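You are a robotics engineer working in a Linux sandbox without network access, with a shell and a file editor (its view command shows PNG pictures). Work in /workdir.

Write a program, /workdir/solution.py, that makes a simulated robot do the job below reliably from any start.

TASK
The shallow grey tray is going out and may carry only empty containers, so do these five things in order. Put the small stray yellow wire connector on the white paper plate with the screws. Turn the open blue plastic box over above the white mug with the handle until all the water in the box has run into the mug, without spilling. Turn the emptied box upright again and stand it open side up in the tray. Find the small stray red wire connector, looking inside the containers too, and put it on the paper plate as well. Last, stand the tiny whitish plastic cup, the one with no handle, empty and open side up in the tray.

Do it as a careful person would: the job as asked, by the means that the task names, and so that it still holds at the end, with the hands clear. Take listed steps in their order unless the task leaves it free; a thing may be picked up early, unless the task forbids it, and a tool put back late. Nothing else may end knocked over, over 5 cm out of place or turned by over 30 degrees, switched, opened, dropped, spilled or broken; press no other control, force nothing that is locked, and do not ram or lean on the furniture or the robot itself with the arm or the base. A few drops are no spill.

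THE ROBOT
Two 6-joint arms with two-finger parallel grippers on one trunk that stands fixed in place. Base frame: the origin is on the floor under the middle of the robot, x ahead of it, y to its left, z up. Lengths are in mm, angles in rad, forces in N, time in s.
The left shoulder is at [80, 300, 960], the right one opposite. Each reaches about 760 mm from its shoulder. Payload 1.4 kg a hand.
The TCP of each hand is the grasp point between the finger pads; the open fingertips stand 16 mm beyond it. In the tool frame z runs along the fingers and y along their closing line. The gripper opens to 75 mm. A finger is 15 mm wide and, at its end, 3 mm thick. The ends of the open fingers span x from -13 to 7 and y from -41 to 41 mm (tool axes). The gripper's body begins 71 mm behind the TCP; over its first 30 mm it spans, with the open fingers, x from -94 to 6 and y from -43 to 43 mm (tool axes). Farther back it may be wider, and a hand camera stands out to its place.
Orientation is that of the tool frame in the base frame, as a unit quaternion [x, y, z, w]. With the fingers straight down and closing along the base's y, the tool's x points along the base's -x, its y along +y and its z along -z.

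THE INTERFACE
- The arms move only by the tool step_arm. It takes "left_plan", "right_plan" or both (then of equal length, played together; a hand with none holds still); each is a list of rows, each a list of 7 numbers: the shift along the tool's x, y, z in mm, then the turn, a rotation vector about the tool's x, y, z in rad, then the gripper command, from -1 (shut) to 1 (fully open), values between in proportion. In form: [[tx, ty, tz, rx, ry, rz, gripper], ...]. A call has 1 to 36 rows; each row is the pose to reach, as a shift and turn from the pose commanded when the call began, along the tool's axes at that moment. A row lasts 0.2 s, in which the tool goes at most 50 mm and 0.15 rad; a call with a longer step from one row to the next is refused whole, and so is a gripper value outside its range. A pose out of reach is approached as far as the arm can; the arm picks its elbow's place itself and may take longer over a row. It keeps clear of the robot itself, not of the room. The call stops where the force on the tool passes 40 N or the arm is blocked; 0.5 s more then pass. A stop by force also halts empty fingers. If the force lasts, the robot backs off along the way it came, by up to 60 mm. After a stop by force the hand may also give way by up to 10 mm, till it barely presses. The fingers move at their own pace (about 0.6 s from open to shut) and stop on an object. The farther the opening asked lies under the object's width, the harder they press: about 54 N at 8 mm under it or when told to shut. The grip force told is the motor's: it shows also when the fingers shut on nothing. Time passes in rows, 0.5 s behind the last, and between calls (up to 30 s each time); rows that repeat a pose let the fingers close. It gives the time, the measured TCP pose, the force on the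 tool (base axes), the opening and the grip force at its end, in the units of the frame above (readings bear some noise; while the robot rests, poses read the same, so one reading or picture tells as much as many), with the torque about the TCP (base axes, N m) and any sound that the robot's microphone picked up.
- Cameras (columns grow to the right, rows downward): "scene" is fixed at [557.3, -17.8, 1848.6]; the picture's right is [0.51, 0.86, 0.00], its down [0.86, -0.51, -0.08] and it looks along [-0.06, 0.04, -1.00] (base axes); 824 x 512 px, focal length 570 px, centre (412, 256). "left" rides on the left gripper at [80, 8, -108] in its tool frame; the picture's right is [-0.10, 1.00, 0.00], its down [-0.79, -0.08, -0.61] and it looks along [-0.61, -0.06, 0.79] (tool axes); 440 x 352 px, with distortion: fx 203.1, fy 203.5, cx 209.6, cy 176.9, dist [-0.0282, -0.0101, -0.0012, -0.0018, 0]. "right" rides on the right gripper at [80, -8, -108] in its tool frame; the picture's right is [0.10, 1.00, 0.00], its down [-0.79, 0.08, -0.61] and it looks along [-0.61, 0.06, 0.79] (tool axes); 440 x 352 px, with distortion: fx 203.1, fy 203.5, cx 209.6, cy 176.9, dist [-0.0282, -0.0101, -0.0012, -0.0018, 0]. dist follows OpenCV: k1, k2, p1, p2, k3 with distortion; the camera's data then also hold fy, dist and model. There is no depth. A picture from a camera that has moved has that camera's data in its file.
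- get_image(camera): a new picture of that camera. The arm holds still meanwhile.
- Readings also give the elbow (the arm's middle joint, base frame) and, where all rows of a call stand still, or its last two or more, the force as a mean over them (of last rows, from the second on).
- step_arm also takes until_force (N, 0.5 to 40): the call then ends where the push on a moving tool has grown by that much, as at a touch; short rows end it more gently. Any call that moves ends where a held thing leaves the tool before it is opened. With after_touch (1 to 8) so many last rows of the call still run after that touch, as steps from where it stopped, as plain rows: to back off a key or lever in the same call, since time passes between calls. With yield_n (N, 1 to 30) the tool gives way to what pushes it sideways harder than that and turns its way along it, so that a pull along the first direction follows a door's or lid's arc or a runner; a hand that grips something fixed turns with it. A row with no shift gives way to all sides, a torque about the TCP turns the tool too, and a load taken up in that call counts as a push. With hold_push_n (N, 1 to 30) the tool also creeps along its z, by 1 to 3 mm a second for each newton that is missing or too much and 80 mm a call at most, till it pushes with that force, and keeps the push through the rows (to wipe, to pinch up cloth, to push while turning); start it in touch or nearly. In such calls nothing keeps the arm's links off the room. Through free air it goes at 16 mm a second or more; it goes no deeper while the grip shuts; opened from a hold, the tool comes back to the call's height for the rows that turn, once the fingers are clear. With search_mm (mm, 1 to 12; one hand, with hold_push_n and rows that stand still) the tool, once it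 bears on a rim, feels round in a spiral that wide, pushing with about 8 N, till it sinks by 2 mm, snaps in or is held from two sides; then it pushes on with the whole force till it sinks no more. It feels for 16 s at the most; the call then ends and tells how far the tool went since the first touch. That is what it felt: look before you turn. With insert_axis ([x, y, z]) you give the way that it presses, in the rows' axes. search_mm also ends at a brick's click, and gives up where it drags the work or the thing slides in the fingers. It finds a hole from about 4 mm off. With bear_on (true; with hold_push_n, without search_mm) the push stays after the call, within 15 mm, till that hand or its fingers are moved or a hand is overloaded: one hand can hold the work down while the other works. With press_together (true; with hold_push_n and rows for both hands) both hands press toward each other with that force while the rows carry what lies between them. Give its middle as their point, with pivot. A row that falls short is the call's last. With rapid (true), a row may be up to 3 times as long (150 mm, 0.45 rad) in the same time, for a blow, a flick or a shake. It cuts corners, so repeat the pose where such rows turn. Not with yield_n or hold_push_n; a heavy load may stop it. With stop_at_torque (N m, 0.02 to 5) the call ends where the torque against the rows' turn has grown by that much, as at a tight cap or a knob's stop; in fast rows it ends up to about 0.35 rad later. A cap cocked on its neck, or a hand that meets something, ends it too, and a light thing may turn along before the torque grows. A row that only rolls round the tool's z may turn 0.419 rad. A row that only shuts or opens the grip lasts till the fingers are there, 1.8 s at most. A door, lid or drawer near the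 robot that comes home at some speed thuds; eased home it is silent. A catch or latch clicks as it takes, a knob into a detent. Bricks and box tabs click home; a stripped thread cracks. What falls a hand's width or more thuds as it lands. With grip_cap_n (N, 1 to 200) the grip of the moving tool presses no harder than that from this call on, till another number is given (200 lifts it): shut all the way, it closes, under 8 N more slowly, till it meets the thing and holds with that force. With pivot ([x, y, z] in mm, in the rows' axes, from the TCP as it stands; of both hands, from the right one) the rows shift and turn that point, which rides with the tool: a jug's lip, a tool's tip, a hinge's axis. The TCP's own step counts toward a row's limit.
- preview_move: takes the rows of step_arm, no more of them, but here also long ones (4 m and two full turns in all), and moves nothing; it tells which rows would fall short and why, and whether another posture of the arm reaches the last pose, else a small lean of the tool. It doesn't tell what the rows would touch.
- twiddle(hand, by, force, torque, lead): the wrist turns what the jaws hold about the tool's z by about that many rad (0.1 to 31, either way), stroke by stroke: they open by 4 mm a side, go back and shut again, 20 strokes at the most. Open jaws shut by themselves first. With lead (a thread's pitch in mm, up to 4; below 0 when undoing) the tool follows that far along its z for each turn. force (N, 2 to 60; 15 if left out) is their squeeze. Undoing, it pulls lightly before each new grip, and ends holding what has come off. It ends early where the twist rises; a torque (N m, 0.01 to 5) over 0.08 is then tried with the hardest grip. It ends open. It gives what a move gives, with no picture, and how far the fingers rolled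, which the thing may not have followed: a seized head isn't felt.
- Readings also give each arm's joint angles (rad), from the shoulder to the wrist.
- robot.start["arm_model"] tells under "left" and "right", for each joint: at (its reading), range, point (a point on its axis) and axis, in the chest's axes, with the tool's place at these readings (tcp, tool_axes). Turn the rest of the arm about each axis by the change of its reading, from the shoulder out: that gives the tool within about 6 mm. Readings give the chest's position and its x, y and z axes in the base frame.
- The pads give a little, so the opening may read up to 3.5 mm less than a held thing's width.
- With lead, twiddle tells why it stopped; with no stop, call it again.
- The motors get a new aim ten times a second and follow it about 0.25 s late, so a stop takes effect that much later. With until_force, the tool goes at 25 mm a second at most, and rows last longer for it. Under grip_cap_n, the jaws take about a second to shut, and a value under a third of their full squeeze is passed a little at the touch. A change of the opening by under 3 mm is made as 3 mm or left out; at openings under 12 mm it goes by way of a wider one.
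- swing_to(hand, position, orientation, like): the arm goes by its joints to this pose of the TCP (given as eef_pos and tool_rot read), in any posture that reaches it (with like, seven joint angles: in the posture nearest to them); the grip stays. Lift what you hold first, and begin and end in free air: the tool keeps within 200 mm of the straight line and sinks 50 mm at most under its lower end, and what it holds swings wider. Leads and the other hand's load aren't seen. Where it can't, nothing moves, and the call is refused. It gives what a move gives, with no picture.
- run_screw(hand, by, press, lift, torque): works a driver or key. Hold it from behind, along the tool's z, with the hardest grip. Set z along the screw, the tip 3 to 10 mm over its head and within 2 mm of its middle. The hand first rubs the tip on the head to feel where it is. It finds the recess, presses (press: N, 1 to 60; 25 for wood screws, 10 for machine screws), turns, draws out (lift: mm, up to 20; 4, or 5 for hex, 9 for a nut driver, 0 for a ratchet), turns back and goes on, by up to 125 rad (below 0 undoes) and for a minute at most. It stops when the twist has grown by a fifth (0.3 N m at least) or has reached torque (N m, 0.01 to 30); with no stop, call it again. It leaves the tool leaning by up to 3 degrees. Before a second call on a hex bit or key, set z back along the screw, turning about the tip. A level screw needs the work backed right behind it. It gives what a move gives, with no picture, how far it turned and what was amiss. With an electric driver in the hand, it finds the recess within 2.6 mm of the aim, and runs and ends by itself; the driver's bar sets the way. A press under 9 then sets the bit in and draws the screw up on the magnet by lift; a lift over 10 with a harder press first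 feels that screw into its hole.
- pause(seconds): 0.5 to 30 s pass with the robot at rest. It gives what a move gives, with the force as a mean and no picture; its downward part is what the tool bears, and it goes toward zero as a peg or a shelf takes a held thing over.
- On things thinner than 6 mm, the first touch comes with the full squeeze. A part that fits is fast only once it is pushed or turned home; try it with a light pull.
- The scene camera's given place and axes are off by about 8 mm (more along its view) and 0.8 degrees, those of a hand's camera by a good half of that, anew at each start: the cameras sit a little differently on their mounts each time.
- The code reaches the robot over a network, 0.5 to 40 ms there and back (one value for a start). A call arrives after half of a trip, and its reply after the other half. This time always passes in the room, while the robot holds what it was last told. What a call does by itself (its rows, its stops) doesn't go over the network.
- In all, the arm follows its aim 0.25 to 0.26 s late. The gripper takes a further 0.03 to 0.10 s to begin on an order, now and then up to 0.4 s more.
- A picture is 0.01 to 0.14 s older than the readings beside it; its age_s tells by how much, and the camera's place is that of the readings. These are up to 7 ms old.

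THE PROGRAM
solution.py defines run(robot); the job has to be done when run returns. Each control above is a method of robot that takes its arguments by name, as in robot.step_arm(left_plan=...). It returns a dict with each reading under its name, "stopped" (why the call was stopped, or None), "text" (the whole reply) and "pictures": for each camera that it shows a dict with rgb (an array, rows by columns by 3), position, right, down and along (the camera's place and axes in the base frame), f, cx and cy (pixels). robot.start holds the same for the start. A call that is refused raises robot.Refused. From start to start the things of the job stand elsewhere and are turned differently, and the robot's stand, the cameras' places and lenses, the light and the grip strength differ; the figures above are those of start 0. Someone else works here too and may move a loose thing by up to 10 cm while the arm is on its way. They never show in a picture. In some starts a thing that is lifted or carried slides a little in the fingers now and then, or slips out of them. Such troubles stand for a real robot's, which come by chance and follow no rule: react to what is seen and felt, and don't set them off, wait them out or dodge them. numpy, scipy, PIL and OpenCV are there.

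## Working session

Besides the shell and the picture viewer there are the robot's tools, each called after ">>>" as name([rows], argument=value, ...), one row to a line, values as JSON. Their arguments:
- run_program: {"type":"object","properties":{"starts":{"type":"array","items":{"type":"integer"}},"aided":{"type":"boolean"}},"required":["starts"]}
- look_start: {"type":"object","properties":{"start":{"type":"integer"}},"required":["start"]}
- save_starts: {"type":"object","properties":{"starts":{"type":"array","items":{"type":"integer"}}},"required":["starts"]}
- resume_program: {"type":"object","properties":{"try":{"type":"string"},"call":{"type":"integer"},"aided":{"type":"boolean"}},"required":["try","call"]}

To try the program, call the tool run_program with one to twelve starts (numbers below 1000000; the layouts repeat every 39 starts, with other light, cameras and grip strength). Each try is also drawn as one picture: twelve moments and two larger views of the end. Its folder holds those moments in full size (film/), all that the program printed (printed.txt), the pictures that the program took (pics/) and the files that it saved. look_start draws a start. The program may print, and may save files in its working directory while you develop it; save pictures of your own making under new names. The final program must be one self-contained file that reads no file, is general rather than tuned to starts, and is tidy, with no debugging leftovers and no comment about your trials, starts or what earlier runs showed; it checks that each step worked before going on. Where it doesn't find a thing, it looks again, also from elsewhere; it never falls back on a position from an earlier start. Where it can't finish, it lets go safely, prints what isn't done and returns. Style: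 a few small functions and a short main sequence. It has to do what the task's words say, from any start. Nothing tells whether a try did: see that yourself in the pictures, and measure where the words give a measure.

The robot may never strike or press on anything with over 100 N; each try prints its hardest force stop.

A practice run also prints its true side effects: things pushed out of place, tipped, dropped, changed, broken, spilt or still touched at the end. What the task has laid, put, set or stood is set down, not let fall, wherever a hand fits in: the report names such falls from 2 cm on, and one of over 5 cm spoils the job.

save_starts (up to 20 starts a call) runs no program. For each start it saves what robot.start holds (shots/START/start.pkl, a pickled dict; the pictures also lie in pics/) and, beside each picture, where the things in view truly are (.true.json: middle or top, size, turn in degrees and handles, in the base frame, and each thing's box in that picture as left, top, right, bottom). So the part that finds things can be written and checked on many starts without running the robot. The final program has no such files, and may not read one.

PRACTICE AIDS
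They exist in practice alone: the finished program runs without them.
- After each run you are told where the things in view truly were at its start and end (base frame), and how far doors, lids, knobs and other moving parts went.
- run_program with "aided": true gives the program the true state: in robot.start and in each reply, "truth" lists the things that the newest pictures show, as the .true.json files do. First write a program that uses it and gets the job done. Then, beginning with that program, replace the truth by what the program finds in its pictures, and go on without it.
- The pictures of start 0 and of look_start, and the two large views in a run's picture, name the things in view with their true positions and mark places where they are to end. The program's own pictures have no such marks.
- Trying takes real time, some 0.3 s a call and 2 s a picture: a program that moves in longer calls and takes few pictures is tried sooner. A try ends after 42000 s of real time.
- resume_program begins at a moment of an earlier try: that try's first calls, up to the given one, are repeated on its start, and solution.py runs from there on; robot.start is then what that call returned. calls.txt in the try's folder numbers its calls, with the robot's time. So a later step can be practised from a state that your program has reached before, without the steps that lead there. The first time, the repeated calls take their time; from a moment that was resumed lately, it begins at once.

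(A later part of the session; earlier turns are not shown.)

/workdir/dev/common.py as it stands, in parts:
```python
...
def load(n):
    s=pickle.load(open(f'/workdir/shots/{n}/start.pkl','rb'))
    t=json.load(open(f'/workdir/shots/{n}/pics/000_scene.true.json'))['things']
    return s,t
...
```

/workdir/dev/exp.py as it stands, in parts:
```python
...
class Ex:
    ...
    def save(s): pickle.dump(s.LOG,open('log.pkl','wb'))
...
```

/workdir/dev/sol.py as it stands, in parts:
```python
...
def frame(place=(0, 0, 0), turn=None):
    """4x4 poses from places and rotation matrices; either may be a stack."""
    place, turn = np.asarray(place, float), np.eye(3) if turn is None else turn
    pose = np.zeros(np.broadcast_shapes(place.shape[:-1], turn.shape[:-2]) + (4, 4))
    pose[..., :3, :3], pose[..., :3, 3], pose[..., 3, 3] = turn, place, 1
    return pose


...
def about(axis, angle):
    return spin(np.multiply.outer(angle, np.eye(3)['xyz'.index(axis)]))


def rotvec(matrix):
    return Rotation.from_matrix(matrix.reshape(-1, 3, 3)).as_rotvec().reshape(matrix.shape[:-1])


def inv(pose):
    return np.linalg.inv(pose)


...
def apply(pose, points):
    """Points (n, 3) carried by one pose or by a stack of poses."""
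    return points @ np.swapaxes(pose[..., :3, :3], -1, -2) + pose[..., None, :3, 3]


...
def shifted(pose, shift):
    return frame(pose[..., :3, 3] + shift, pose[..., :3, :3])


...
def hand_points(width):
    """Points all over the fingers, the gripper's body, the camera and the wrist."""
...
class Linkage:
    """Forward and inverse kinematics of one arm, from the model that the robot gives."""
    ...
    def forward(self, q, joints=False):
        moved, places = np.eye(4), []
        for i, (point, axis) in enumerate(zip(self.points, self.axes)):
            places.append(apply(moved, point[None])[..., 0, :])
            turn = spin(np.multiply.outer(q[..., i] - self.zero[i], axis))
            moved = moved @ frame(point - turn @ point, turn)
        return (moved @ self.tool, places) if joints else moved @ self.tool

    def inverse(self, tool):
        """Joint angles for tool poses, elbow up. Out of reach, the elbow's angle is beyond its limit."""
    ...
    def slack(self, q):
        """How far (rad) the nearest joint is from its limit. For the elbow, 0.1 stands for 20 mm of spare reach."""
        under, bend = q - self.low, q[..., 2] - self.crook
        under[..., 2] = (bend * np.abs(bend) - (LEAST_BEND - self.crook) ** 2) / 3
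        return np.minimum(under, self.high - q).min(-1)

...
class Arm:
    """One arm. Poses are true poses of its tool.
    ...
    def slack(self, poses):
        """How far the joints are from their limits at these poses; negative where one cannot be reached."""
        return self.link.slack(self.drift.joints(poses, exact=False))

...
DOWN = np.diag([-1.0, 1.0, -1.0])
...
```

View /workdir/runs/023_start5023/film.png

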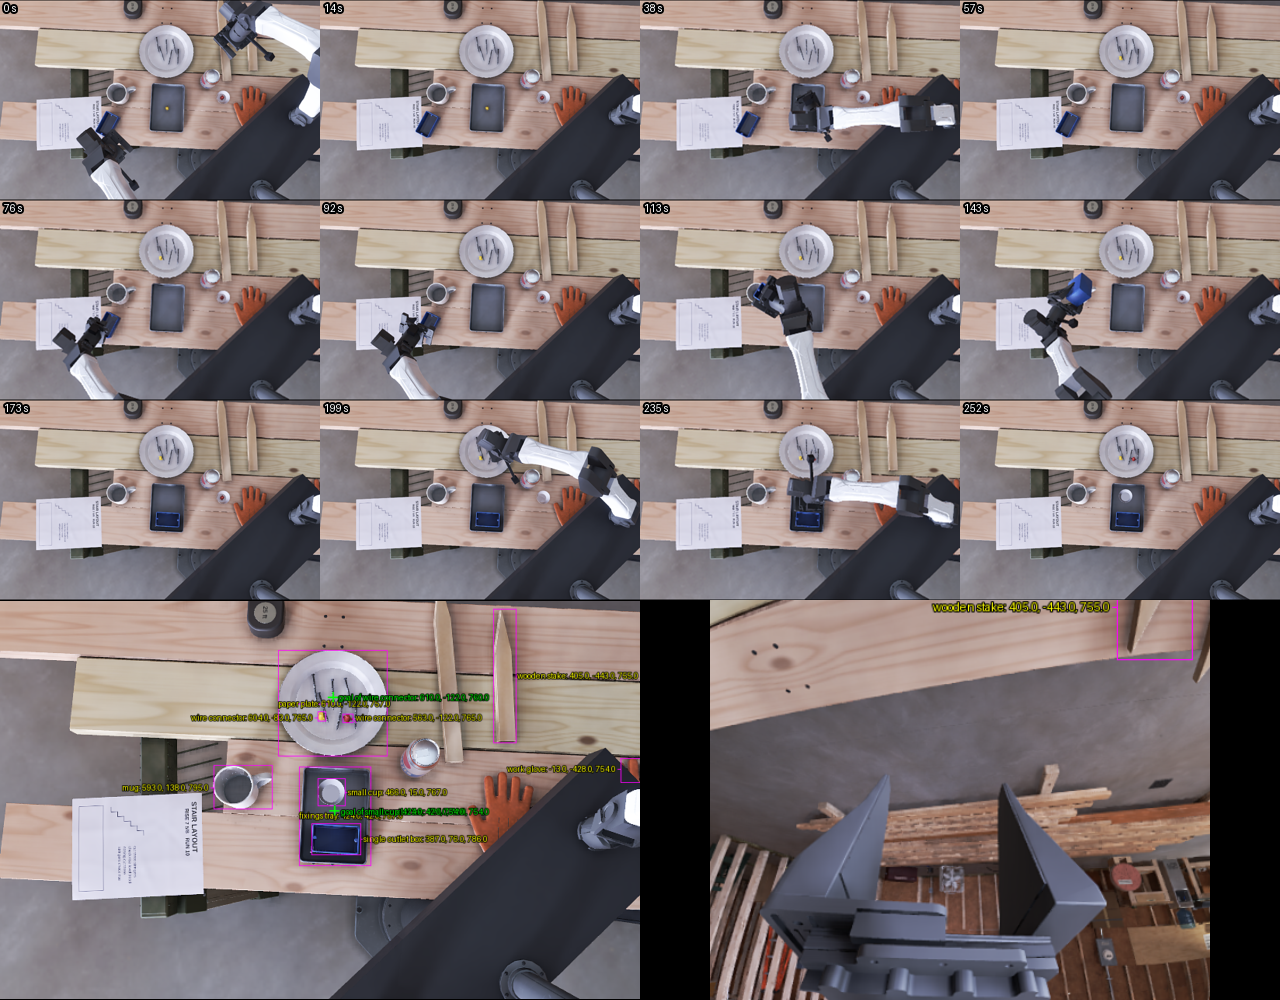

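```bash
cd /workdir; cp solution.py out/solution_v4.py; cp -r src src_v4; ls runs/023_start5023 runs/023_start5023/pics runs/023_start5023/film | head -150; cat runs/023_start5023/calls.txt | cut -c1-160 | sed -n 30,100p
```

```text
runs/023_start5023:
calls.txt
film
film.png
pics
printed.txt
solution.py

runs/023_start5023/film:
00_0s.png
01_14s.png
02_38s.png
03_57s.png
04_76s.png
05_92s.png
06_113s.png
07_143s.png
08_173s.png
09_199s.png
10_235s.png
11_252s.png

runs/023_start5023/pics:
000_left.json
000_left.png
000_right.json
000_right.png
000_scene.json
000_scene.png
001_left.json
001_left.png
003_left.json
003_left.png
006_left.json
006_left.png
007_right.json
007_right.png
009_right.json
009_right.png
012_right.json
012_right.png
013_scene.json
013_scene.png
014_scene.json
014_scene.png
017_scene.json
017_scene.png
018_right.json
018_right.png
021_right.json
021_right.png
029_right.json
029_right.png
031_scene.json
031_scene.png
032_right.json
032_right.png
035_right.json
035_right.png
042_scene.json
042_scene.png
045_scene.json
045_scene.png
046_left.json
046_left.png
052_left.json
052_left.png
060_scene.json
060_scene.png
063_scene.json
063_scene.png
064_left.json
064_left.png
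068_left.json
068_left.png
076_left.json
076_left.png
080_scene.json
080_scene.png
081_left.json
081_left.png
083_left.json
083_left.png
086_left.json
086_left.png
088_left.json
088_left.png
091_left.json
091_left.png
093_left.json
093_left.png
099_left.json
099_left.png
101_scene.json
101_scene.png
102_left.json
102_left.png
104_left.json
104_left.png
110_scene.json
110_scene.png
113_scene.json
113_scene.png
114_right.json
114_right.png
116_right.json
116_right.png
121_right.json
121_right.png
123_scene.json
123_scene.png
124_right.json
124_right.png
126_right.json
126_right.png
132_scene.json
132_scene.png
134_scene.json
134_scene.png
135_right.json
135_right.png
137_right.json
137_right.png
141_right.json
141_right.png
144_scene.json
144_scene.png
145_right.json
145_right.png
147_right.json
147_right.png
153_scene.json
153_scene.png
30 45.5 s get_image
31 47.2 s step_arm
32 48.5 s step_arm
33 50.8 s step_arm
34 56.6 s step_arm
35 56.6 s get_image
36 64.8 s step_arm
37 64.8 s get_image
38 65.0 s get_image
39 67.3 s step_arm
40 68.2 s step_arm
41 69.2 s step_arm
42 70.1 s step_arm
43 70.1 s get_image
44 72.6 s step_arm
45 74.0 s step_arm
46 76.3 s step_arm
47 78.3 s step_arm
48 84.0 s step_arm
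49 84.0 s get_image
50 92.3 s step_arm
51 92.3 s get_image
52 92.5 s get_image
53 94.6 s step_arm
54 95.5 s step_arm
55 96.4 s step_arm
56 96.4 s get_image
57 98.9 s step_arm
58 99.9 s step_arm
59 100.8 s step_arm
60 102.1 s step_arm
61 104.4 s step_arm
62 104.4 s get_image
63 112.7 s step_arm
64 114.8 s step_arm
65 114.8 s get_image
66 114.9 s get_image
67 119.9 s step_arm
68 119.9 s get_image
69 124.7 s step_arm
70 124.7 s get_image
71 129.5 s step_arm
72 129.5 s get_image
73 134.3 s step_arm
74 134.3 s get_image
75 138.9 s step_arm
76 138.9 s get_image
77 143.3 s step_arm
78 147.9 s step_arm
79 154.6 s step_arm
80 154.6 s get_image
81 159.1 s step_arm
82 159.1 s get_image
83 159.2 s get_image
84 161.8 s step_arm
85 161.8 s get_image
86 164.0 s step_arm
87 165.3 s step_arm
88 167.6 s step_arm
89 172.7 s step_arm
90 172.8 s get_image
91 182.0 s step_arm
92 182.0 s get_image
93 182.1 s get_image
94 184.9 s step_arm
95 184.9 s get_image
96 187.4 s step_arm
97 189.3 s step_arm
98 191.7 s step_arm
99 191.7 s get_image
100 198.9 s step_arm
```

```bash
cd /workdir/runs/023_start5023; python3 - <<'E'
from PIL import Image
ims=[Image.open('pics/%s.png'%n).convert('RGB') for n in ('046_left','052_left','064_left','068_left','076_left')]
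sc=[Image.open('pics/%s.png'%n).convert('RGB').crop((200,200,420,376)).resize((440,352),Image.LANCZOS) for n in ('042_scene','060_scene','110_scene')]
W=Image.new('RGB',(440*4,704))
for i,im in enumerate(ims+sc): W.paste(im,(440*(i%4),352*(i//4)))
W.save('/workdir/out/s5023.png')
E
cat printed.txt
```

```text
Setback: the box slipped out of the fingers.
The job is done.
```

View /workdir/out/s5023.png

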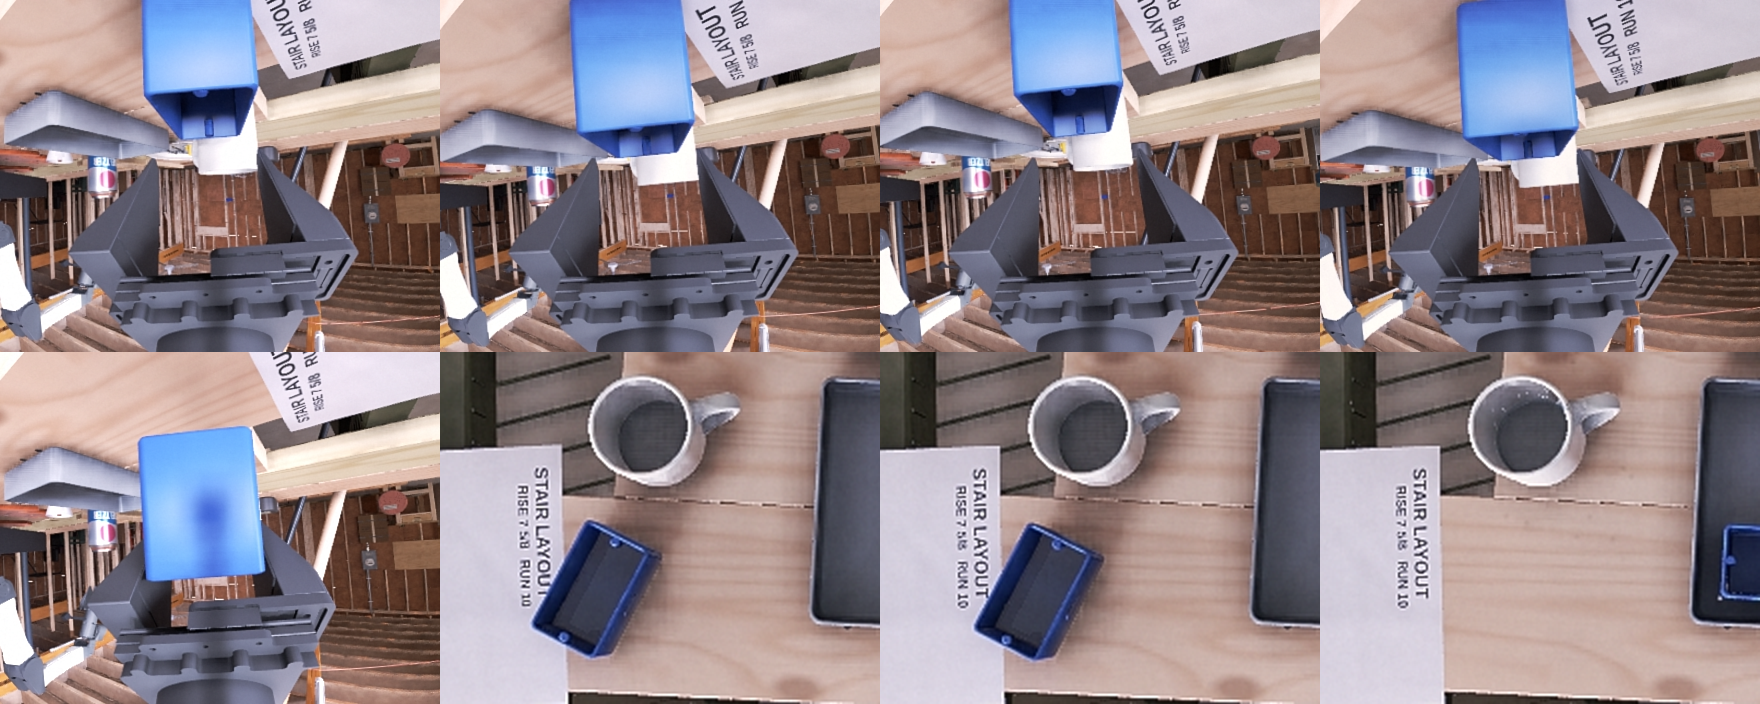

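```bash
cd /workdir/runs/023_start5020; ls pics/*.png | tail -28 | tr '\n' ' '; python3 - <<'E'
from PIL import Image, ImageDraw
import glob,json
fs=sorted(glob.glob('pics/*.png'))[-22:]
W=Image.new('RGB',(330*6,264*4))
for i,f in enumerate(fs):
    im=Image.open(f).convert('RGB')
    if 'scene' in f: im=im.crop((370,130,620,330))
    im=im.resize((330,264),Image.LANCZOS); ImageDraw.Draw(im).text((4,4),f[5:-4],fill='yellow')
    W.paste(im,(330*(i%6),264*(i//6)))
W.save('/workdir/out/s5020.png')
E
```

```text
pics/081_scene.png pics/082_left.png pics/085_left.png pics/091_scene.png pics/094_scene.png pics/095_right.png pics/099_right.png pics/105_right.png pics/107_scene.png pics/108_right.png pics/111_right.png pics/117_scene.png pics/121_scene.png pics/122_right.png pics/127_right.png pics/139_scene.png pics/142_scene.png pics/143_right.png pics/145_right.png pics/156_scene.png pics/158_scene.png pics/159_right.png pics/161_right.png pics/166_right.png pics/169_scene.png pics/170_right.png pics/173_right.png pics/179_scene.png 
```

View /workdir/out/s5020.png

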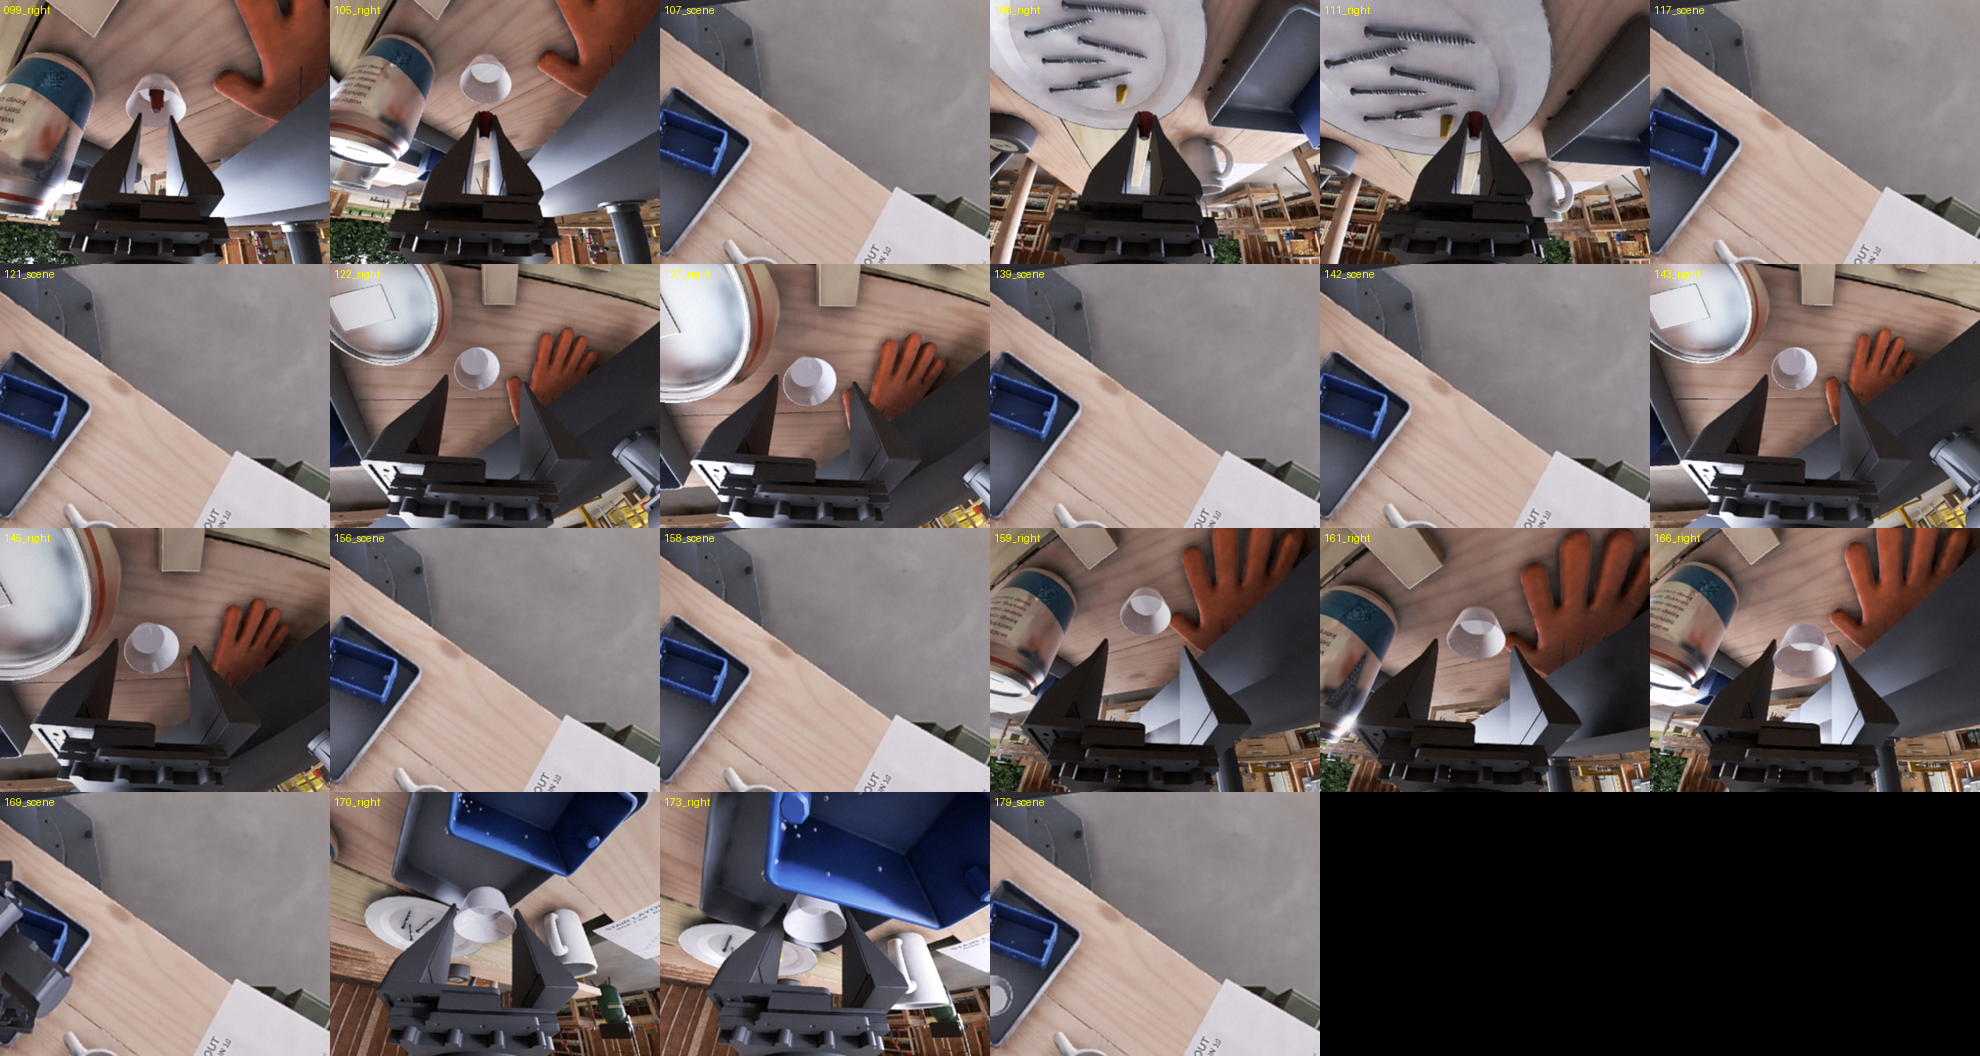

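```bash
cd /workdir; cat dev/harness.py; cat dev/hooks.py | head -60; sed -n 100,153p runs/023_start5020/calls.txt | tr '\n' ';'; cat runs/023_start5020/pics/127_right.json; cat dev/sr.py dev/rp.py
```

```text
import pickle,time,traceback,functools,re
import numpy as np
import sol
from truth import true_things
np.set_printoptions(precision=1,suppress=True,linewidth=200)
LOG=[]; STATE={}
class Tap:
    def __init__(s,robot): s._r=robot; s.start=robot.start; s.Refused=robot.Refused; LOG.append(('start',{},robot.start))
    def __getattr__(s,k):
        f=getattr(s._r,k)
        def call(**kw):
            r=f(**kw); LOG.append((k,kw,r)); STATE['n']=STATE.get('n',0)+1
            if 'time' in r: STATE['t']=r['time']
            if 'truth' in r: STATE['truth']=r['truth']
            odd=[l for l in r['text'].split('\n') if not re.match(r'(time|left|right|chest|taken)[_ :]?',l) or 'reach' in l]
            if odd or r.get('stopped'): say('  !',r.get('stopped'),odd,show=odd!=['heard: thud'])
            return r
        return call
TXT=[]
def say(*a,show=False):
    line=' '.join(map(str,('%d %.0f'%(STATE.get('n',0),STATE.get('t',0)),*a))); TXT.append(line)
    if show: print(line)
def mark(kind,**kw): LOG.append(('mark',kind,kw))
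def wrap(owner,name,after):
    f=getattr(owner,name)
    @functools.wraps(f)
    def g(*a,**k):
        r=f(*a,**k); after(r,*a,**k); return r
    setattr(owner,name,g)
def install():
    import hooks; hooks.install(sol,wrap,say,mark,STATE,LOG)
def run(robot,main=None):
    t0=time.time(); LOG.clear(); STATE.clear(); TXT.clear(); sol.print=lambda *a: say(*a,show=True)
    if not getattr(sol,'_hooked',0): install(); sol._hooked=1
    if hasattr(sol,'quiet'): sol.print=sol.quiet
    try: (main or sol.run)(Tap(robot))
    except StopIteration: pass
    except Exception: traceback.print_exc(limit=-4)
    say('real %.0f'%(time.time()-t0),show=True); open('trace.txt','w').write('\n'.join(TXT)+'\n'); pickle.dump(LOG,open('log.pkl','wb'))
import numpy as np,copy
def install(S,wrap,say,mark,STATE,LOG):
    def r1(a,n=0): return '('+' '.join('%.*f'%(n,x) for x in a)+')'
    wrap(S,'track',lambda r,*a,**k: STATE.update(ev=r))
    wrap(S,'refine',lambda r,*a,**k: STATE.update(match=r[1]))
    wrap(S,'fit_connector',lambda r,*a,**k: STATE.update(match=r[1],lies=r[2]))
    wrap(S,'search',lambda r,*a,**k: STATE.update(score=r[0]))
    wrap(S,'find_spot',lambda r,*a,**k: STATE.update(score=r[0],match=None))
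    f2=lambda m: '-' if m is None else '%.2f'%m
    old=S.Arm.locate
    def locate(arm,view,q,bench):
        T=arm.drift.pose(q); r=old(arm,view,q,bench); e=S.gap(T,arm.drift.pose(q)); ev=STATE['ev']
        say(' look',arm.side[0],round(ev),r1(e[:3],1),'%.1f'%np.degrees(S.norm(e[3:])),'w',arm.width)
        mark('look',side=arm.side,tool=arm.drift.pose(q),cam=view.pose.copy(),things=dict(bench.things),load=arm.load,held=arm.held,width=arm.width,q=q,ev=ev,n=STATE.get('n'),truth=STATE.get('truth'),white=bench.white,mount=arm.mount,lying=set(bench.lying),de=e)
        return r
    S.Arm.locate=locate
    oldg=S.Arm.gauge
    def gauge(arm,view,th):
        h=arm.held; r=oldg(arm,view,th)
        if arm.load in S.LOOKS:
            e=S.gap(h,arm.held); say('  gauge',f2(STATE['match']),r1(e[:3],1),r1(np.degrees(e[3:]),1),'tilt %.0f'%np.degrees(S.tilt(arm.pose@arm.held)))
            mark('gauge',side=arm.side,tool=arm.pose,cam=arm.pose@arm.mount,things=dict(STATE['bench'].things),load=arm.load,held=arm.held,before=h,width=arm.width,n=STATE.get('n'),mount=arm.mount,match=STATE['match'])
        return r
    S.Arm.gauge=gauge
    old2=S.Bench.check
    def check(b,view,name):
        p=b.things[name]; STATE['lies']=False
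        try: return old2(b,view,name)
        finally:
            e=S.gap(p,b.things[name]); say('  check',name,f2(STATE['match']),r1(e[:2],1),'%.1f'%np.degrees(e[5]),'LIES'*STATE['lies']); mark('check',name=name,match=STATE['match'],e=e,n=STATE.get('n'))
    S.Bench.check=check
    oldf=S.Bench.find
    def find(b,view,name):
        p=b.things.get(name); STATE['match']=None; r=oldf(b,view,name); d=0 if p is None or not r else S.norm(S.gap(p,b.things[name])[:2])
        STATE.setdefault('finds',[]).append('%s %.2f/%s%s%s'%(name[:3],STATE['score'],f2(STATE['match']),'' if r else ' UNSEEN',' MOVED %.0f'%d if d>3 else '')); mark('find',name=name,ok=r,score=STATE['score'],match=STATE['match'],d=d,n=STATE.get('n')); return r
    S.Bench.find=find
    wrap(S.Bench,'sameness',lambda r,b,view,name: STATE['same'].append(name[:3]+' '+f2(r)))
    oldw=S.Bench.watch
    def watch(b,arm):
        STATE['same']=[]
        try: return oldw(b,arm)
        finally: say(' watch',', '.join(sorted(STATE['same']))); mark('watch',n=STATE.get('n'),side=arm.side,q=arm.q,tool=arm.pose,load=arm.load,held=arm.held,width=arm.width,things=dict(b.things),cam=b.ground.pose)
    S.Bench.watch=watch
    olds=S.Bench.survey
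    def survey(b,*a):
        STATE['bench']=b; STATE['finds']=[]; olds(b,*a); say('SURVEY',', '.join(STATE['finds']),'blue %.2f'%b.box_blueness() if 'box' in b.things else '')
        mark('survey',things=dict(b.things),n=STATE.get('n'),cam=b.view.pose,white=b.white,truth=STATE.get('truth'),screws=b.screws)
    S.Bench.survey=survey
    wrap(S.Arm,'slide',lambda r,arm,goal,*a,**k: say(' slide',r1(S.gap(goal,arm.pose)[:3],1),'F',r1(LOG[-1][2][arm.side+'_ft_force'])))
    wrap(S.Arm,'fingers',lambda r,arm,*a,**k: say(' fingers',a,arm.width,LOG[-1][2][arm.side+'_gripper_force']))
    oldp=S.pick
    def pick(plan,name,bench):
        h=plan.hold; say('PICK',name,plan.arm.side,'%.1f'%plan.cost,None if h is None else r1(np.degrees([np.arctan2(-h[0,1],h[1,1]),np.arcsin(h[2,0]),np.arcsin(h[2,1])])),'open',plan.grip.opening); return oldp(plan,name,bench)
    S.pick=pick
    import os
    mode=open('/workdir/dev/MODE').read().split() if os.path.exists('/workdir/dev/MODE') else []
    if 'drop' in mode:
        oldsw=S.Arm.sweep; done=set(); rng=np.random.default_rng()
        def sweep(arm,joints,pace=1.0):
            b=STATE.get('bench')
100 201.6 s get_image;101 201.7 s get_image;102 203.7 s step_arm;103 204.4 s step_arm;104 205.1 s step_arm;105 205.8 s step_arm;106 205.8 s get_image;107 207.1 s step_arm;108 207.9 s step_arm;109 208.6 s step_arm;110 209.3 s step_arm;111 214.7 s step_arm;112 216.2 s step_arm;113 218.1 s step_arm;114 226.0 s step_arm;115 227.5 s step_arm;116 227.5 s get_image;117 237.5 s step_arm;118 239.0 s step_arm;119 239.0 s get_image;120 239.2 s get_image;121 241.7 s step_arm;122 241.7 s get_image;123 243.2 s step_arm;124 243.9 s step_arm;125 244.7 s step_arm;126 245.4 s step_arm;127 250.7 s step_arm;128 252.3 s step_arm;129 254.4 s step_arm;130 262.1 s step_arm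;131 263.7 s step_arm;132 263.7 s get_image;133 272.7 s step_arm;134 272.7 s get_image;135 272.9 s get_image;136 275.1 s step_arm;137 275.1 s get_image;138 277.2 s step_arm;139 278.1 s step_arm;140 280.2 s step_arm;141 282.5 s step_arm;142 282.6 s get_image;143 290.0 s step_arm;144 290.0 s get_image;145 290.1 s get_image;146 292.7 s step_arm;147 293.6 s step_arm;148 293.7 s get_image;149 295.6 s step_arm;150 297.8 s step_arm;151 300.1 s step_arm;152 305.9 s step_arm;153 305.9 s get_image;{"position": [337.7, -227.7, 917.9], "right": [-0.6208, -0.7619, 0.1851], "down": [-0.5781, 0.6043, 0.5483], "along": [-0.5295, 0.2333, -0.8156], "f": 203.1, "cx": 209.6, "cy": 176.9, "fy": 203.5, "dist": [-0.0282, -0.0101, -0.0012, -0.0018, 0], "model": "radial", "age_s": 0.033}"""replay the surveys of self-contained runs"""
import os; os.environ['OMP_NUM_THREADS']='1'
import sys,glob,numpy as np,cv2; cv2.setNumThreads(1)
import sol as S
from rp import pic,Rob
from multiprocessing import Pool
def one(d):
    fs=sorted(f[:-4] for f in glob.glob(d+'/pics/*_scene.png'))[1:]; b=S.Bench(Rob(pic(fs[0]))); ref=b.ground.rgb.astype(float); out=[]
    st={}
    if not hasattr(S,'_o'): S._o=(S.search,S.refine)
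    def search(v,n,*a): r=S._o[0](v,n,*a); st[n]=r[0]; return r
    def refine(v,n,*a): r=S._o[1](v,n,*a); st[n+'m']=r[1]; return r
    S.search,S.refine=search,refine
    for f in fs[1:]:
        p=pic(f)
        if (np.abs(cv2.blur(p['rgb'].astype(float)-ref,(5,5))).max(2)>30).mean()>0.035: continue
        b.robot.p=p; old=dict(b.things); b.survey([])
        mv=[k for k in old if S.norm(S.gap(old[k],b.things[k])[:2])>7]
        out.append('+'.join(mv)+(' UNSEEN%s'%b.unseen if b.unseen else ''))
    return d[-12:],out,'cup %.2f/%.2f'%(st['cup'],st['cupm']),'blue %.2f'%b.box_blueness()
if __name__=='__main__':
    with Pool(2) as P:
        for r in P.imap(one,sorted(glob.glob(f'/workdir/runs/{sys.argv[1]}_*'))): print(*r,flush=True)
import json,cv2,numpy as np,sys
import sol as S
def pic(path):
    d=json.load(open(path+'.json')); d['rgb']=cv2.imread(path+'.png')[...,::-1].copy(); return d
class Rob:
    def __init__(s,p): s.p=p
    def get_image(s,camera): return {'pictures':{'scene':s.p}}
def bench(path): 
    return S.Bench(Rob(pic(path)))
if __name__=='__main__':
    b=bench(sys.argv[1]); print({n:p[:2,3].round().tolist() for n,p in b.things.items()}, b.white)
    v=S.View(pic(sys.argv[1])); v.pose=b.ground.pose
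    print(S.search(v,'can',S.tints(v.rgb,b.white),S.without(b.things,'can'))[0])
    for p in sys.argv[2:]:
        b.robot.p=pic(p); b.survey([]); print({n:p[:2,3].round().tolist() for n,p in b.things.items()},b.unseen)
```

```bash
cd /workdir; printf "import sys; sys.path.insert(0,'/workdir/dev')\nfrom harness import run\n" > solution.py; cat solution.py; diff dev/sol.py out/solution_v4.py && echo same
```

```text
import sys; sys.path.insert(0,'/workdir/dev')
from harness import run
same
```

>>> run_program(starts=[5020,5005,4994])

```text
start 5020: the program ran to its end; ended at 270 s after 132 calls; force stops 0; side effects: none; picture: runs/024_start5020/film.png
truly, at the start (base frame, mm): wire connector middle [389.0, 7.0, 764.0], turned 135.0 degrees; paper plate middle [574.0, -157.0, 757.0], turned 135.0 degrees; single outlet box middle [491.0, 278.0, 783.0], turned 120.0 degrees; mug middle [554.0, 92.0, 795.0], turned -155.0 degrees; fixings tray middle [389.0, 7.0, 767.0], turned 135.0 degrees; wire connector middle [264.0, -196.0, 764.0], turned 135.0 degrees; small cup middle [264.0, -196.0, 763.0], turned 135.0 degrees; drink can middle [357.0, -199.0, 808.0], turned 150.0 degrees; wooden stake middle [464.0, -396.0, 755.0], turned 141.0 degrees; cleated plank top middle [416.0, -254.0, 719.0], turned 135.0 degrees; wooden stake middle [370.0, -478.0, 755.0], turned 138.0 degrees; wood screw middle [523.0, -180.0, 756.0], turned 135.0 degrees; wood screw middle [568.0, -199.0, 756.0], turned 150.0 degrees; wood screw middle [544.0, -152.0, 756.0], turned 125.0 degrees; wood screw middle [588.0, -171.0, 756.0], turned 140.0 degrees; layout sheet middle [624.0, 360.0, 748.0], its own corners [[796.0, 400.0, 748.0], [628.0, 536.0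, 745.0], [453.0, 320.0, 748.0], [620.0, 184.0, 744.0]], 100% lying open
truly, at the end (base frame, mm): wire connector middle [547.0, -111.0, 765.0], turned -119.0 degrees; paper plate middle [574.0, -157.0, 757.0], turned 135.0 degrees; single outlet box middle [361.0, 35.0, 786.0], turned -28.0 degrees; mug middle [554.0, 92.0, 795.0], turned -155.0 degrees; fixings tray middle [389.0, 7.0, 767.0], turned 135.0 degrees; wire connector middle [526.0, -161.0, 765.0], turned 0.0 degrees; small cup middle [433.0, -21.0, 767.0], turned 112.0 degrees; wooden stake middle [370.0, -478.0, 755.0], turned 138.0 degrees; cleated plank top middle [416.0, -254.0, 719.0], turned 135.0 degrees; wooden stake middle [464.0, -396.0, 755.0], turned 141.0 degrees
103 209   ! None ["right hand out of reach, approached as far as the arm can: row 3 (row 3: the arm would meet the robot's body; short by 12.0 mm and 0.0 rad)"]
104 210   ! None ["right hand out of reach, approached as far as the arm can: row 1 (row 1: the arm would meet the robot's body; short by 19.0 mm and 0.0 rad)"]
105 211   ! None ["right hand out of reach, approached as far as the arm can: row 1 (row 1: the arm would meet the robot's body; short by 20.0 mm and 0.0 rad)"]
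106 211   ! None ["right hand out of reach, approached as far as the arm can: row 1 (row 1: the arm would meet the robot's body; short by 19.0 mm and 0.0 rad)"]
107 217 Setback: the fingers missed the cup.
132 270 The job is done.
132 270 real 910

start 5005: the program ran to its end; ended at 240 s after 120 calls; force stops 0; side effects: none; picture: runs/024_start5005/film.png
truly, at the start (base frame, mm): wire connector middle [389.0, 7.0, 764.0], turned 135.0 degrees; paper plate middle [574.0, -157.0, 757.0], turned 135.0 degrees; single outlet box middle [539.0, 241.0, 783.0], turned 165.0 degrees; mug middle [608.0, 63.0, 795.0], turned -47.0 degrees; fixings tray middle [389.0, 7.0, 767.0], turned 135.0 degrees; wire connector middle [264.0, -196.0, 764.0], turned 135.0 degrees; small cup middle [264.0, -196.0, 763.0], turned 135.0 degrees; drink can middle [357.0, -199.0, 808.0], turned 150.0 degrees; wooden stake middle [464.0, -396.0, 755.0], turned 141.0 degrees; cleated plank top middle [416.0, -254.0, 719.0], turned 135.0 degrees; wooden stake middle [370.0, -478.0, 755.0], turned 138.0 degrees; wood screw middle [523.0, -180.0, 756.0], turned 135.0 degrees; wood screw middle [568.0, -199.0, 756.0], turned 150.0 degrees; wood screw middle [544.0, -152.0, 756.0], turned 125.0 degrees; wood screw middle [588.0, -171.0, 756.0], turned 140.0 degrees; layout sheet middle [624.0, 360.0, 748.0], its own corners [[796.0, 400.0, 748.0], [628.0, 536.0, 745.0], [453.0, 320.0, 747.0], [620.0, 184.0, 744.0]], 100% lying open
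truly, at the end (base frame, mm): wire connector middle [573.0, -112.0, 765.0], turned 46.0 degrees; paper plate middle [574.0, -157.0, 757.0], turned 135.0 degrees; single outlet box middle [349.0, 40.0, 786.0], turned 133.0 degrees; mug middle [608.0, 63.0, 795.0], turned -47.0 degrees; fixings tray middle [389.0, 7.0, 767.0], turned 135.0 degrees; wire connector middle [536.0, -165.0, 765.0], turned -105.0 degrees; small cup middle [416.0, -22.0, 767.0], turned -179.0 degrees; wooden stake middle [370.0, -478.0, 755.0], turned 138.0 degrees; cleated plank top middle [416.0, -254.0, 719.0], turned 135.0 degrees; wooden stake middle [464.0, -396.0, 755.0], turned 141.0 degrees
120 240 The job is done.
120 240 real 809

start 4994: the program ran to its end; ended at 262 s after 149 calls; force stops 0; side effects: none; picture: runs/024_start4994/film.png
truly, at the start (base frame, mm): wire connector middle [495.0, 42.0, 764.0], turned 135.0 degrees; paper plate middle [680.0, -122.0, 757.0], turned 135.0 degrees; single outlet box middle [580.0, 287.0, 782.0], turned -176.0 degrees; mug middle [672.0, 151.0, 795.0], turned -42.0 degrees; fixings tray middle [495.0, 42.0, 767.0], turned 135.0 degrees; wire connector middle [370.0, -161.0, 764.0], turned 135.0 degrees; small cup middle [370.0, -161.0, 763.0], turned 135.0 degrees; cleated plank top middle [522.0, -218.0, 719.0], turned 135.0 degrees; drink can middle [463.0, -164.0, 808.0], turned 150.0 degrees; wooden stake middle [476.0, -443.0, 755.0], turned 138.0 degrees; wooden stake middle [570.0, -360.0, 755.0], turned 141.0 degrees; work glove middle [226.0, -199.0, 754.0]; wood screw middle [629.0, -144.0, 756.0], turned 135.0 degrees; wood screw middle [674.0, -163.0, 756.0], turned 150.0 degrees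; wood screw middle [650.0, -117.0, 756.0], turned 125.0 degrees; wood screw middle [694.0, -136.0, 756.0], turned 140.0 degrees
truly, at the end (base frame, mm): wire connector middle [621.0, -114.0, 765.0], turned 165.0 degrees; paper plate middle [680.0, -122.0, 757.0], turned 135.0 degrees; single outlet box middle [459.0, 79.0, 786.0], turned 135.0 degrees; mug middle [672.0, 151.0, 795.0], turned -42.0 degrees; fixings tray middle [495.0, 42.0, 767.0], turned 135.0 degrees; wire connector middle [642.0, -171.0, 765.0], turned 75.0 degrees; small cup middle [526.0, 2.0, 767.0], turned -178.0 degrees; work glove middle [58.0, -428.0, 754.0]; wooden stake middle [476.0, -443.0, 755.0], turned 138.0 degrees
149 262 The job is done.
149 262 real 835
```

```bash
cd /workdir; grep -n "PICK cup" -A22 runs/024_start5020/trace.txt | cut -c1-200 | head -70; cd dev; python3 - <<'E'
import pickle,numpy as np,sol as S
np.set_printoptions(precision=1,suppress=True,linewidth=200)
L=pickle.load(open('/workdir/runs/024_start5020/log.pkl','rb'))
n=0
start=L[0][2]
link=S.Linkage(start,'right')
for e in L[1:]:
    if e[0]=='mark': continue
    n+=1
    if n in (103,104,105,106):
        r=e[2]; T=S.frame(r['right_eef_pos'],S.Rotation.from_quat(r['right_tool_rot']).as_matrix())
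        print(n,r['right_eef_pos'],r['right_joint angles'],r['right_elbow'],r['right_grip_width'])
        if n==106:
            print(T)
            P=S.hand_points(69); W=S.apply(T,P); i=np.argsort(W[:,0])[:12]; print(np.c_[P[i],W[i]])
            print(np.array(link.forward(link.inverse(T),joints=True)[1]))
            print(r['text'])
E
grep -l "meet the robot" /workdir/runs/*/trace.txt /workdir/runs/*/printed.txt
```

```text
87:96 194 PICK cup right 1.8 (135 -6 0) open 69
88-99 205  watch box 1.00, can 1.02, cup -, mug 1.00, pla 1.00, tra 1.00
89-100 205  look r 231 (0.0 0.5 0.1) 0.5 w 69.5
90-100 205   check cup 0.42 (0.0 -0.5) 0.0 
91-101 208  slide (0.2 1.2 0.2) F (0 -1 1)
92-102 208  look r 229 (0.4 -0.9 0.3) 0.5 w 69.5
93-102 208   check cup 0.47 (-0.2 -0.1) 0.0 
94-103 209   ! None ["right hand out of reach, approached as far as the arm can: row 3 (row 3: the arm would meet the robot's body; short by 12.0 mm and 0.0 rad)"]
95-104 210   ! None ["right hand out of reach, approached as far as the arm can: row 1 (row 1: the arm would meet the robot's body; short by 19.0 mm and 0.0 rad)"]
96-105 211   ! None ["right hand out of reach, approached as far as the arm can: row 1 (row 1: the arm would meet the robot's body; short by 20.0 mm and 0.0 rad)"]
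97-106 211   ! None ["right hand out of reach, approached as far as the arm can: row 1 (row 1: the arm would meet the robot's body; short by 19.0 mm and 0.0 rad)"]
98-106 211  slide (-0.1 0.1 19.5) F (-0 -0 2)
99-107 217  fingers (0, 5) 0.0 0.0
100-107 217 Setback: the fingers missed the cup.
101-108 218  fingers (69,) 69.2 0.1
102-109 220  slide (0.3 -1.1 1.5) F (0 1 -3)
103-112 230 SURVEY pla 1.26/0.65, tra 0.84/0.59, box 1.01/0.41, mug 1.11/0.60, cup 0.28/0.47 MOVED 31, can 0.38/-, yel 0.52/-, red 0.62/- blue 0.96
104:112 230 PICK cup right 0.0 (90 -12 0) open 69
105-114 238  watch box 1.00, can 1.04, cup -, mug 1.00, pla 1.00, tra 1.00
106-115 238  look r 161 (1.0 0.7 0.6) 0.4 w 69.2
107-115 238   check cup 0.45 (-0.2 -0.8) 0.0 
108-116 241  slide (-0.2 0.1 -0.3) F (0 -1 2)
109-117 241  look r 150 (-0.1 -0.2 -0.1) 0.1 w 69.2
110-117 241   check cup 0.40 (0.2 -0.1) 0.0 
111-118 243  slide (0.3 0.3 0.5) F (-0 -0 2)
112-119 245  fingers (0, 5) 52.7 6.5
113-120 247  slide (1.1 1.3 1.4) F (0 0 -2)
114-121 247   gauge 0.44 (1.0 0.3 0.9) (-0.3 0.6 -0.2) tilt 1
115-121 247  look r 104 (-1.6 -0.8 -0.7) 0.3 w 52.7
116-123 254  watch box 1.06, can 1.04, mug 1.01, pla 1.00, tra 0.99
117-124 254   gauge 0.40 (-0.2 -0.4 0.2) (1.2 0.3 -0.5) tilt 1
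118-124 254  look r 262 (1.1 -1.8 -1.0) 0.2 w 52.7
119-124 254   check tray 0.46 (-1.0 -0.1) 0.6 
120-126 258  slide (-0.9 -1.1 -0.3) F (-0 1 -2)
121-127 258   gauge 0.48 (0.2 0.1 -0.4) (-0.5 -0.2 0.3) tilt 0
122-127 258  look r 199 (-0.8 -1.1 -0.4) 0.3 w 52.7
123-127 258   check tray 0.42 (1.0 -0.1) 0.1 
124-128 260  slide (-0.0 -0.3 1.1) F (-5 -3 0)
125-129 262  fingers (69,) 68.5 0.1
126-130 265  slide (0.1 1.2 -3.7) F (0 0 -1)
103 [266.3, -197.8, 795.8] [0.552, 0.113, 0.0, 2.505, 0.546, 1.442, -1.81] [101.9, -274.2, 1221.9] 69.5
104 [266.3, -197.8, 795.8] [0.552, 0.113, 0.0, 2.505, 0.546, 1.442, -1.81] [101.9, -274.2, 1221.9] 69.5
105 [266.2, -197.8, 795.7] [0.552, 0.113, 0.0, 2.505, 0.546, 1.442, -1.81] [101.9, -274.2, 1221.9] 69.5
106 [266.2, -197.9, 795.7] [0.552, 0.113, 0.0, 2.505, 0.546, 1.442, -1.81] [101.9, -274.2, 1221.9] 69.5
[[   0.7   -0.7   -0.1  266.2]
 [  -0.7   -0.7    0.1 -197.9]
 [  -0.1   -0.    -1.   795.7]
 [   0.     0.     0.     1. ]]
[[ -94.    60.5  -72.   163.6 -182.3  878.9]
 [ -90.    60.5  -62.   165.6 -184.1  868.4]
 [ -94.    49.5  -92.   173.1 -176.5  898.8]
 [ -94.    50.  -110.   174.3 -178.6  916.6]
 [ -68.    60.5  -72.   181.9 -200.5  875.5]
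 [ -94.    34.5  -72.   181.9 -163.9  879.1]
 [ -94.    34.5  -92.   183.7 -165.9  898.9]
 [ -90.    34.5  -62.   183.9 -165.7  868.6]
 [ -94.    30.   -70.   184.9 -160.5  877.1]
 [ -58.    59.5  -58.   188.5 -205.4  860.3]
 [ -56.7   60.5  -62.   189.  -207.4  864.1]
 [ -68.    49.5  -92.   191.4 -194.6  895.4]]
[[  60.1 -300.1  919.2]
 [  77.1 -289.6  960.1]
 [ 102.5 -274.  1222.5]
 [ 251.  -182.6 1040.3]
 [ 283.2 -162.8  965.5]
 [ 246.5 -180.   931.3]]
time: 211.3
left_eef_pos: [255.1, 639.3, 1046.9]
left_tool_rot: [-0.489, 0.844, 0.109, 0.192]
left_ft_force: [0.6, 0.9, -0.4]
left_torque: [0.05, -0.04, -0.05]
left_grip_width: 75.0
left_gripper_force: 0.0
left_joint angles: [-1.051, 0.246, 0.0, 1.299, 1.152, 1.566, 0.002]
left_elbow: [102.1, 373.1, 1216.0]
right_eef_pos: [266.2, -197.9, 795.7]
right_tool_rot: [0.923, -0.38, -0.059, -0.029]
right_ft_force: [-0.2, -0.2, 2.1]
right_torque: [-0.04, 0.03, 0.02]
right_grip_width: 69.5
right_gripper_force: 0.1
right_joint angles: [0.552, 0.113, 0.0, 2.505, 0.546, 1.442, -1.81]
right_elbow: [101.9, -274.2, 1221.9]
right hand out of reach, approached as far as the arm can: row 1 (row 1: the arm would meet the robot's body; short by 19.0 mm and 0.0 rad)
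right joints allow a turn about the tool's z of: [4.189, 0.0]
chest position: [0.1, -0.1, 960.1]
chest axes: [[1.0, 0.0, 0.0], [0.0, 1.0, 0.0], [0.0, 0.0, 1.0]]
/workdir/runs/024_start5020/trace.txt
/workdir/runs/024_start5020/printed.txt
```

```bash
cd /workdir; cat > dev/probe.py <<'E'
import numpy as np,pickle,re
import sol as S
def chest(points):
    x,y,z=np.moveaxis(points,-1,0)
    return np.minimum(np.maximum(x-168,z-865),np.hypot(x-60,np.abs(y)-300)-70).min(-1)
def run(robot):
    rng=np.random.default_rng(1); out=[]
    arm=S.Arm(robot,'right')
    while len(out)<260:
        p=np.array([rng.uniform(200,300),rng.uniform(-300,-20),rng.uniform(765,800)])
        T=S.frame(p,S.about('z',rng.uniform(0,2*np.pi))@S.DOWN@S.about('x',rng.uniform(-.2,.2))@S.about('y',rng.uniform(-.7,.2)))
        w=rng.choice([25,69]); H=S.shifted(T,[0,0,90])
        c=chest(S.apply(T,S.hand_points(w))); ch=chest(S.apply(H,S.hand_points(w)))
        if not -8<c<40 or ch<25 or min(arm.slack(T),arm.slack(H))<0.02: continue
        qs=arm.q+np.linspace(0,1,7)[1:,None]*(arm.link.inverse(S.shifted(T,[20,0,130]))-arm.q)
        poses=list(arm.link.forward(qs))+[H,S.shifted(T,[0,0,40]),T]
        rows=[]
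        for P in poses:
            st=S.inv(arm.read)@P; rows.append([*st[:3,3],*S.rotvec(st[:3,:3]),2*w/75-1])
        try: t=robot.preview_move(right_plan=np.array(rows).tolist())['text']
        except robot.Refused as e: t='REF '+str(e)
        out.append((T,w,c,t))
    pickle.dump(out,open('probe.pkl','wb'))
    for o in out[:4]: print(round(o[2]),o[3])
E
printf "import sys; sys.path.insert(0,'/workdir/dev')\nfrom probe import run\n" > solution.py
```

```text
(no output)
```

>>> run_program(starts=[0])

```text
start 0: the program ran to its end; ended at 6 s after 260 calls; force stops 0; side effects: none; picture: runs/025_start0/film.png
truly, at the start (base frame, mm): wire connector middle [460.0, 7.0, 764.0], turned 135.0 degrees; paper plate middle [645.0, -157.0, 757.0], turned 135.0 degrees; single outlet box middle [535.0, 207.0, 782.0], turned -79.0 degrees; mug middle [587.0, 77.0, 795.0], turned 140.0 degrees; fixings tray middle [460.0, 7.0, 767.0], turned 135.0 degrees; wire connector middle [334.0, -196.0, 764.0], turned 135.0 degrees; small cup middle [334.0, -196.0, 763.0], turned 135.0 degrees; drink can middle [428.0, -199.0, 808.0], turned 150.0 degrees; cleated plank top middle [487.0, -254.0, 719.0], turned 135.0 degrees; wooden stake middle [535.0, -396.0, 755.0], turned 141.0 degrees; wooden stake middle [440.0, -478.0, 755.0], turned 138.0 degrees; work glove middle [191.0, -235.0, 754.0]; wood screw middle [594.0, -180.0, 756.0], turned 135.0 degrees; wood screw middle [614.0, -152.0, 756.0], turned 125.0 degrees; wood screw middle [639.0, -199.0, 756.0], turned 150.0 degrees; wood screw middle [659.0, -171.0, 756.0], turned 140.0 degrees
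truly, at the end (base frame, mm): wire connector middle [460.0, 7.0, 764.0], turned 135.0 degrees; paper plate middle [645.0, -157.0, 757.0], turned 135.0 degrees; single outlet box middle [535.0, 207.0, 782.0], turned -79.0 degrees; mug middle [587.0, 77.0, 795.0], turned 140.0 degrees; fixings tray middle [460.0, 7.0, 767.0], turned 135.0 degrees; wire connector middle [334.0, -196.0, 764.0], turned 135.0 degrees; small cup middle [334.0, -196.0, 763.0], turned 135.0 degrees; drink can middle [428.0, -199.0, 808.0], turned 150.0 degrees; cleated plank top middle [487.0, -254.0, 719.0], turned 135.0 degrees; wooden stake middle [535.0, -396.0, 755.0], turned 141.0 degrees; wooden stake middle [440.0, -478.0, 755.0], turned 138.0 degrees; work glove middle [191.0, -235.0, 754.0]; wood screw middle [594.0, -180.0, 756.0], turned 135.0 degrees; wood screw middle [614.0, -152.0, 756.0], turned 125.0 degrees; wood screw middle [639.0, -199.0, 756.0], turned 150.0 degrees; wood screw middle [659.0, -171.0, 756.0], turned 140.0 degrees
10 every row is in reach
2 every row is in reach
27 every row is in reach
-3 every row is in reach
```

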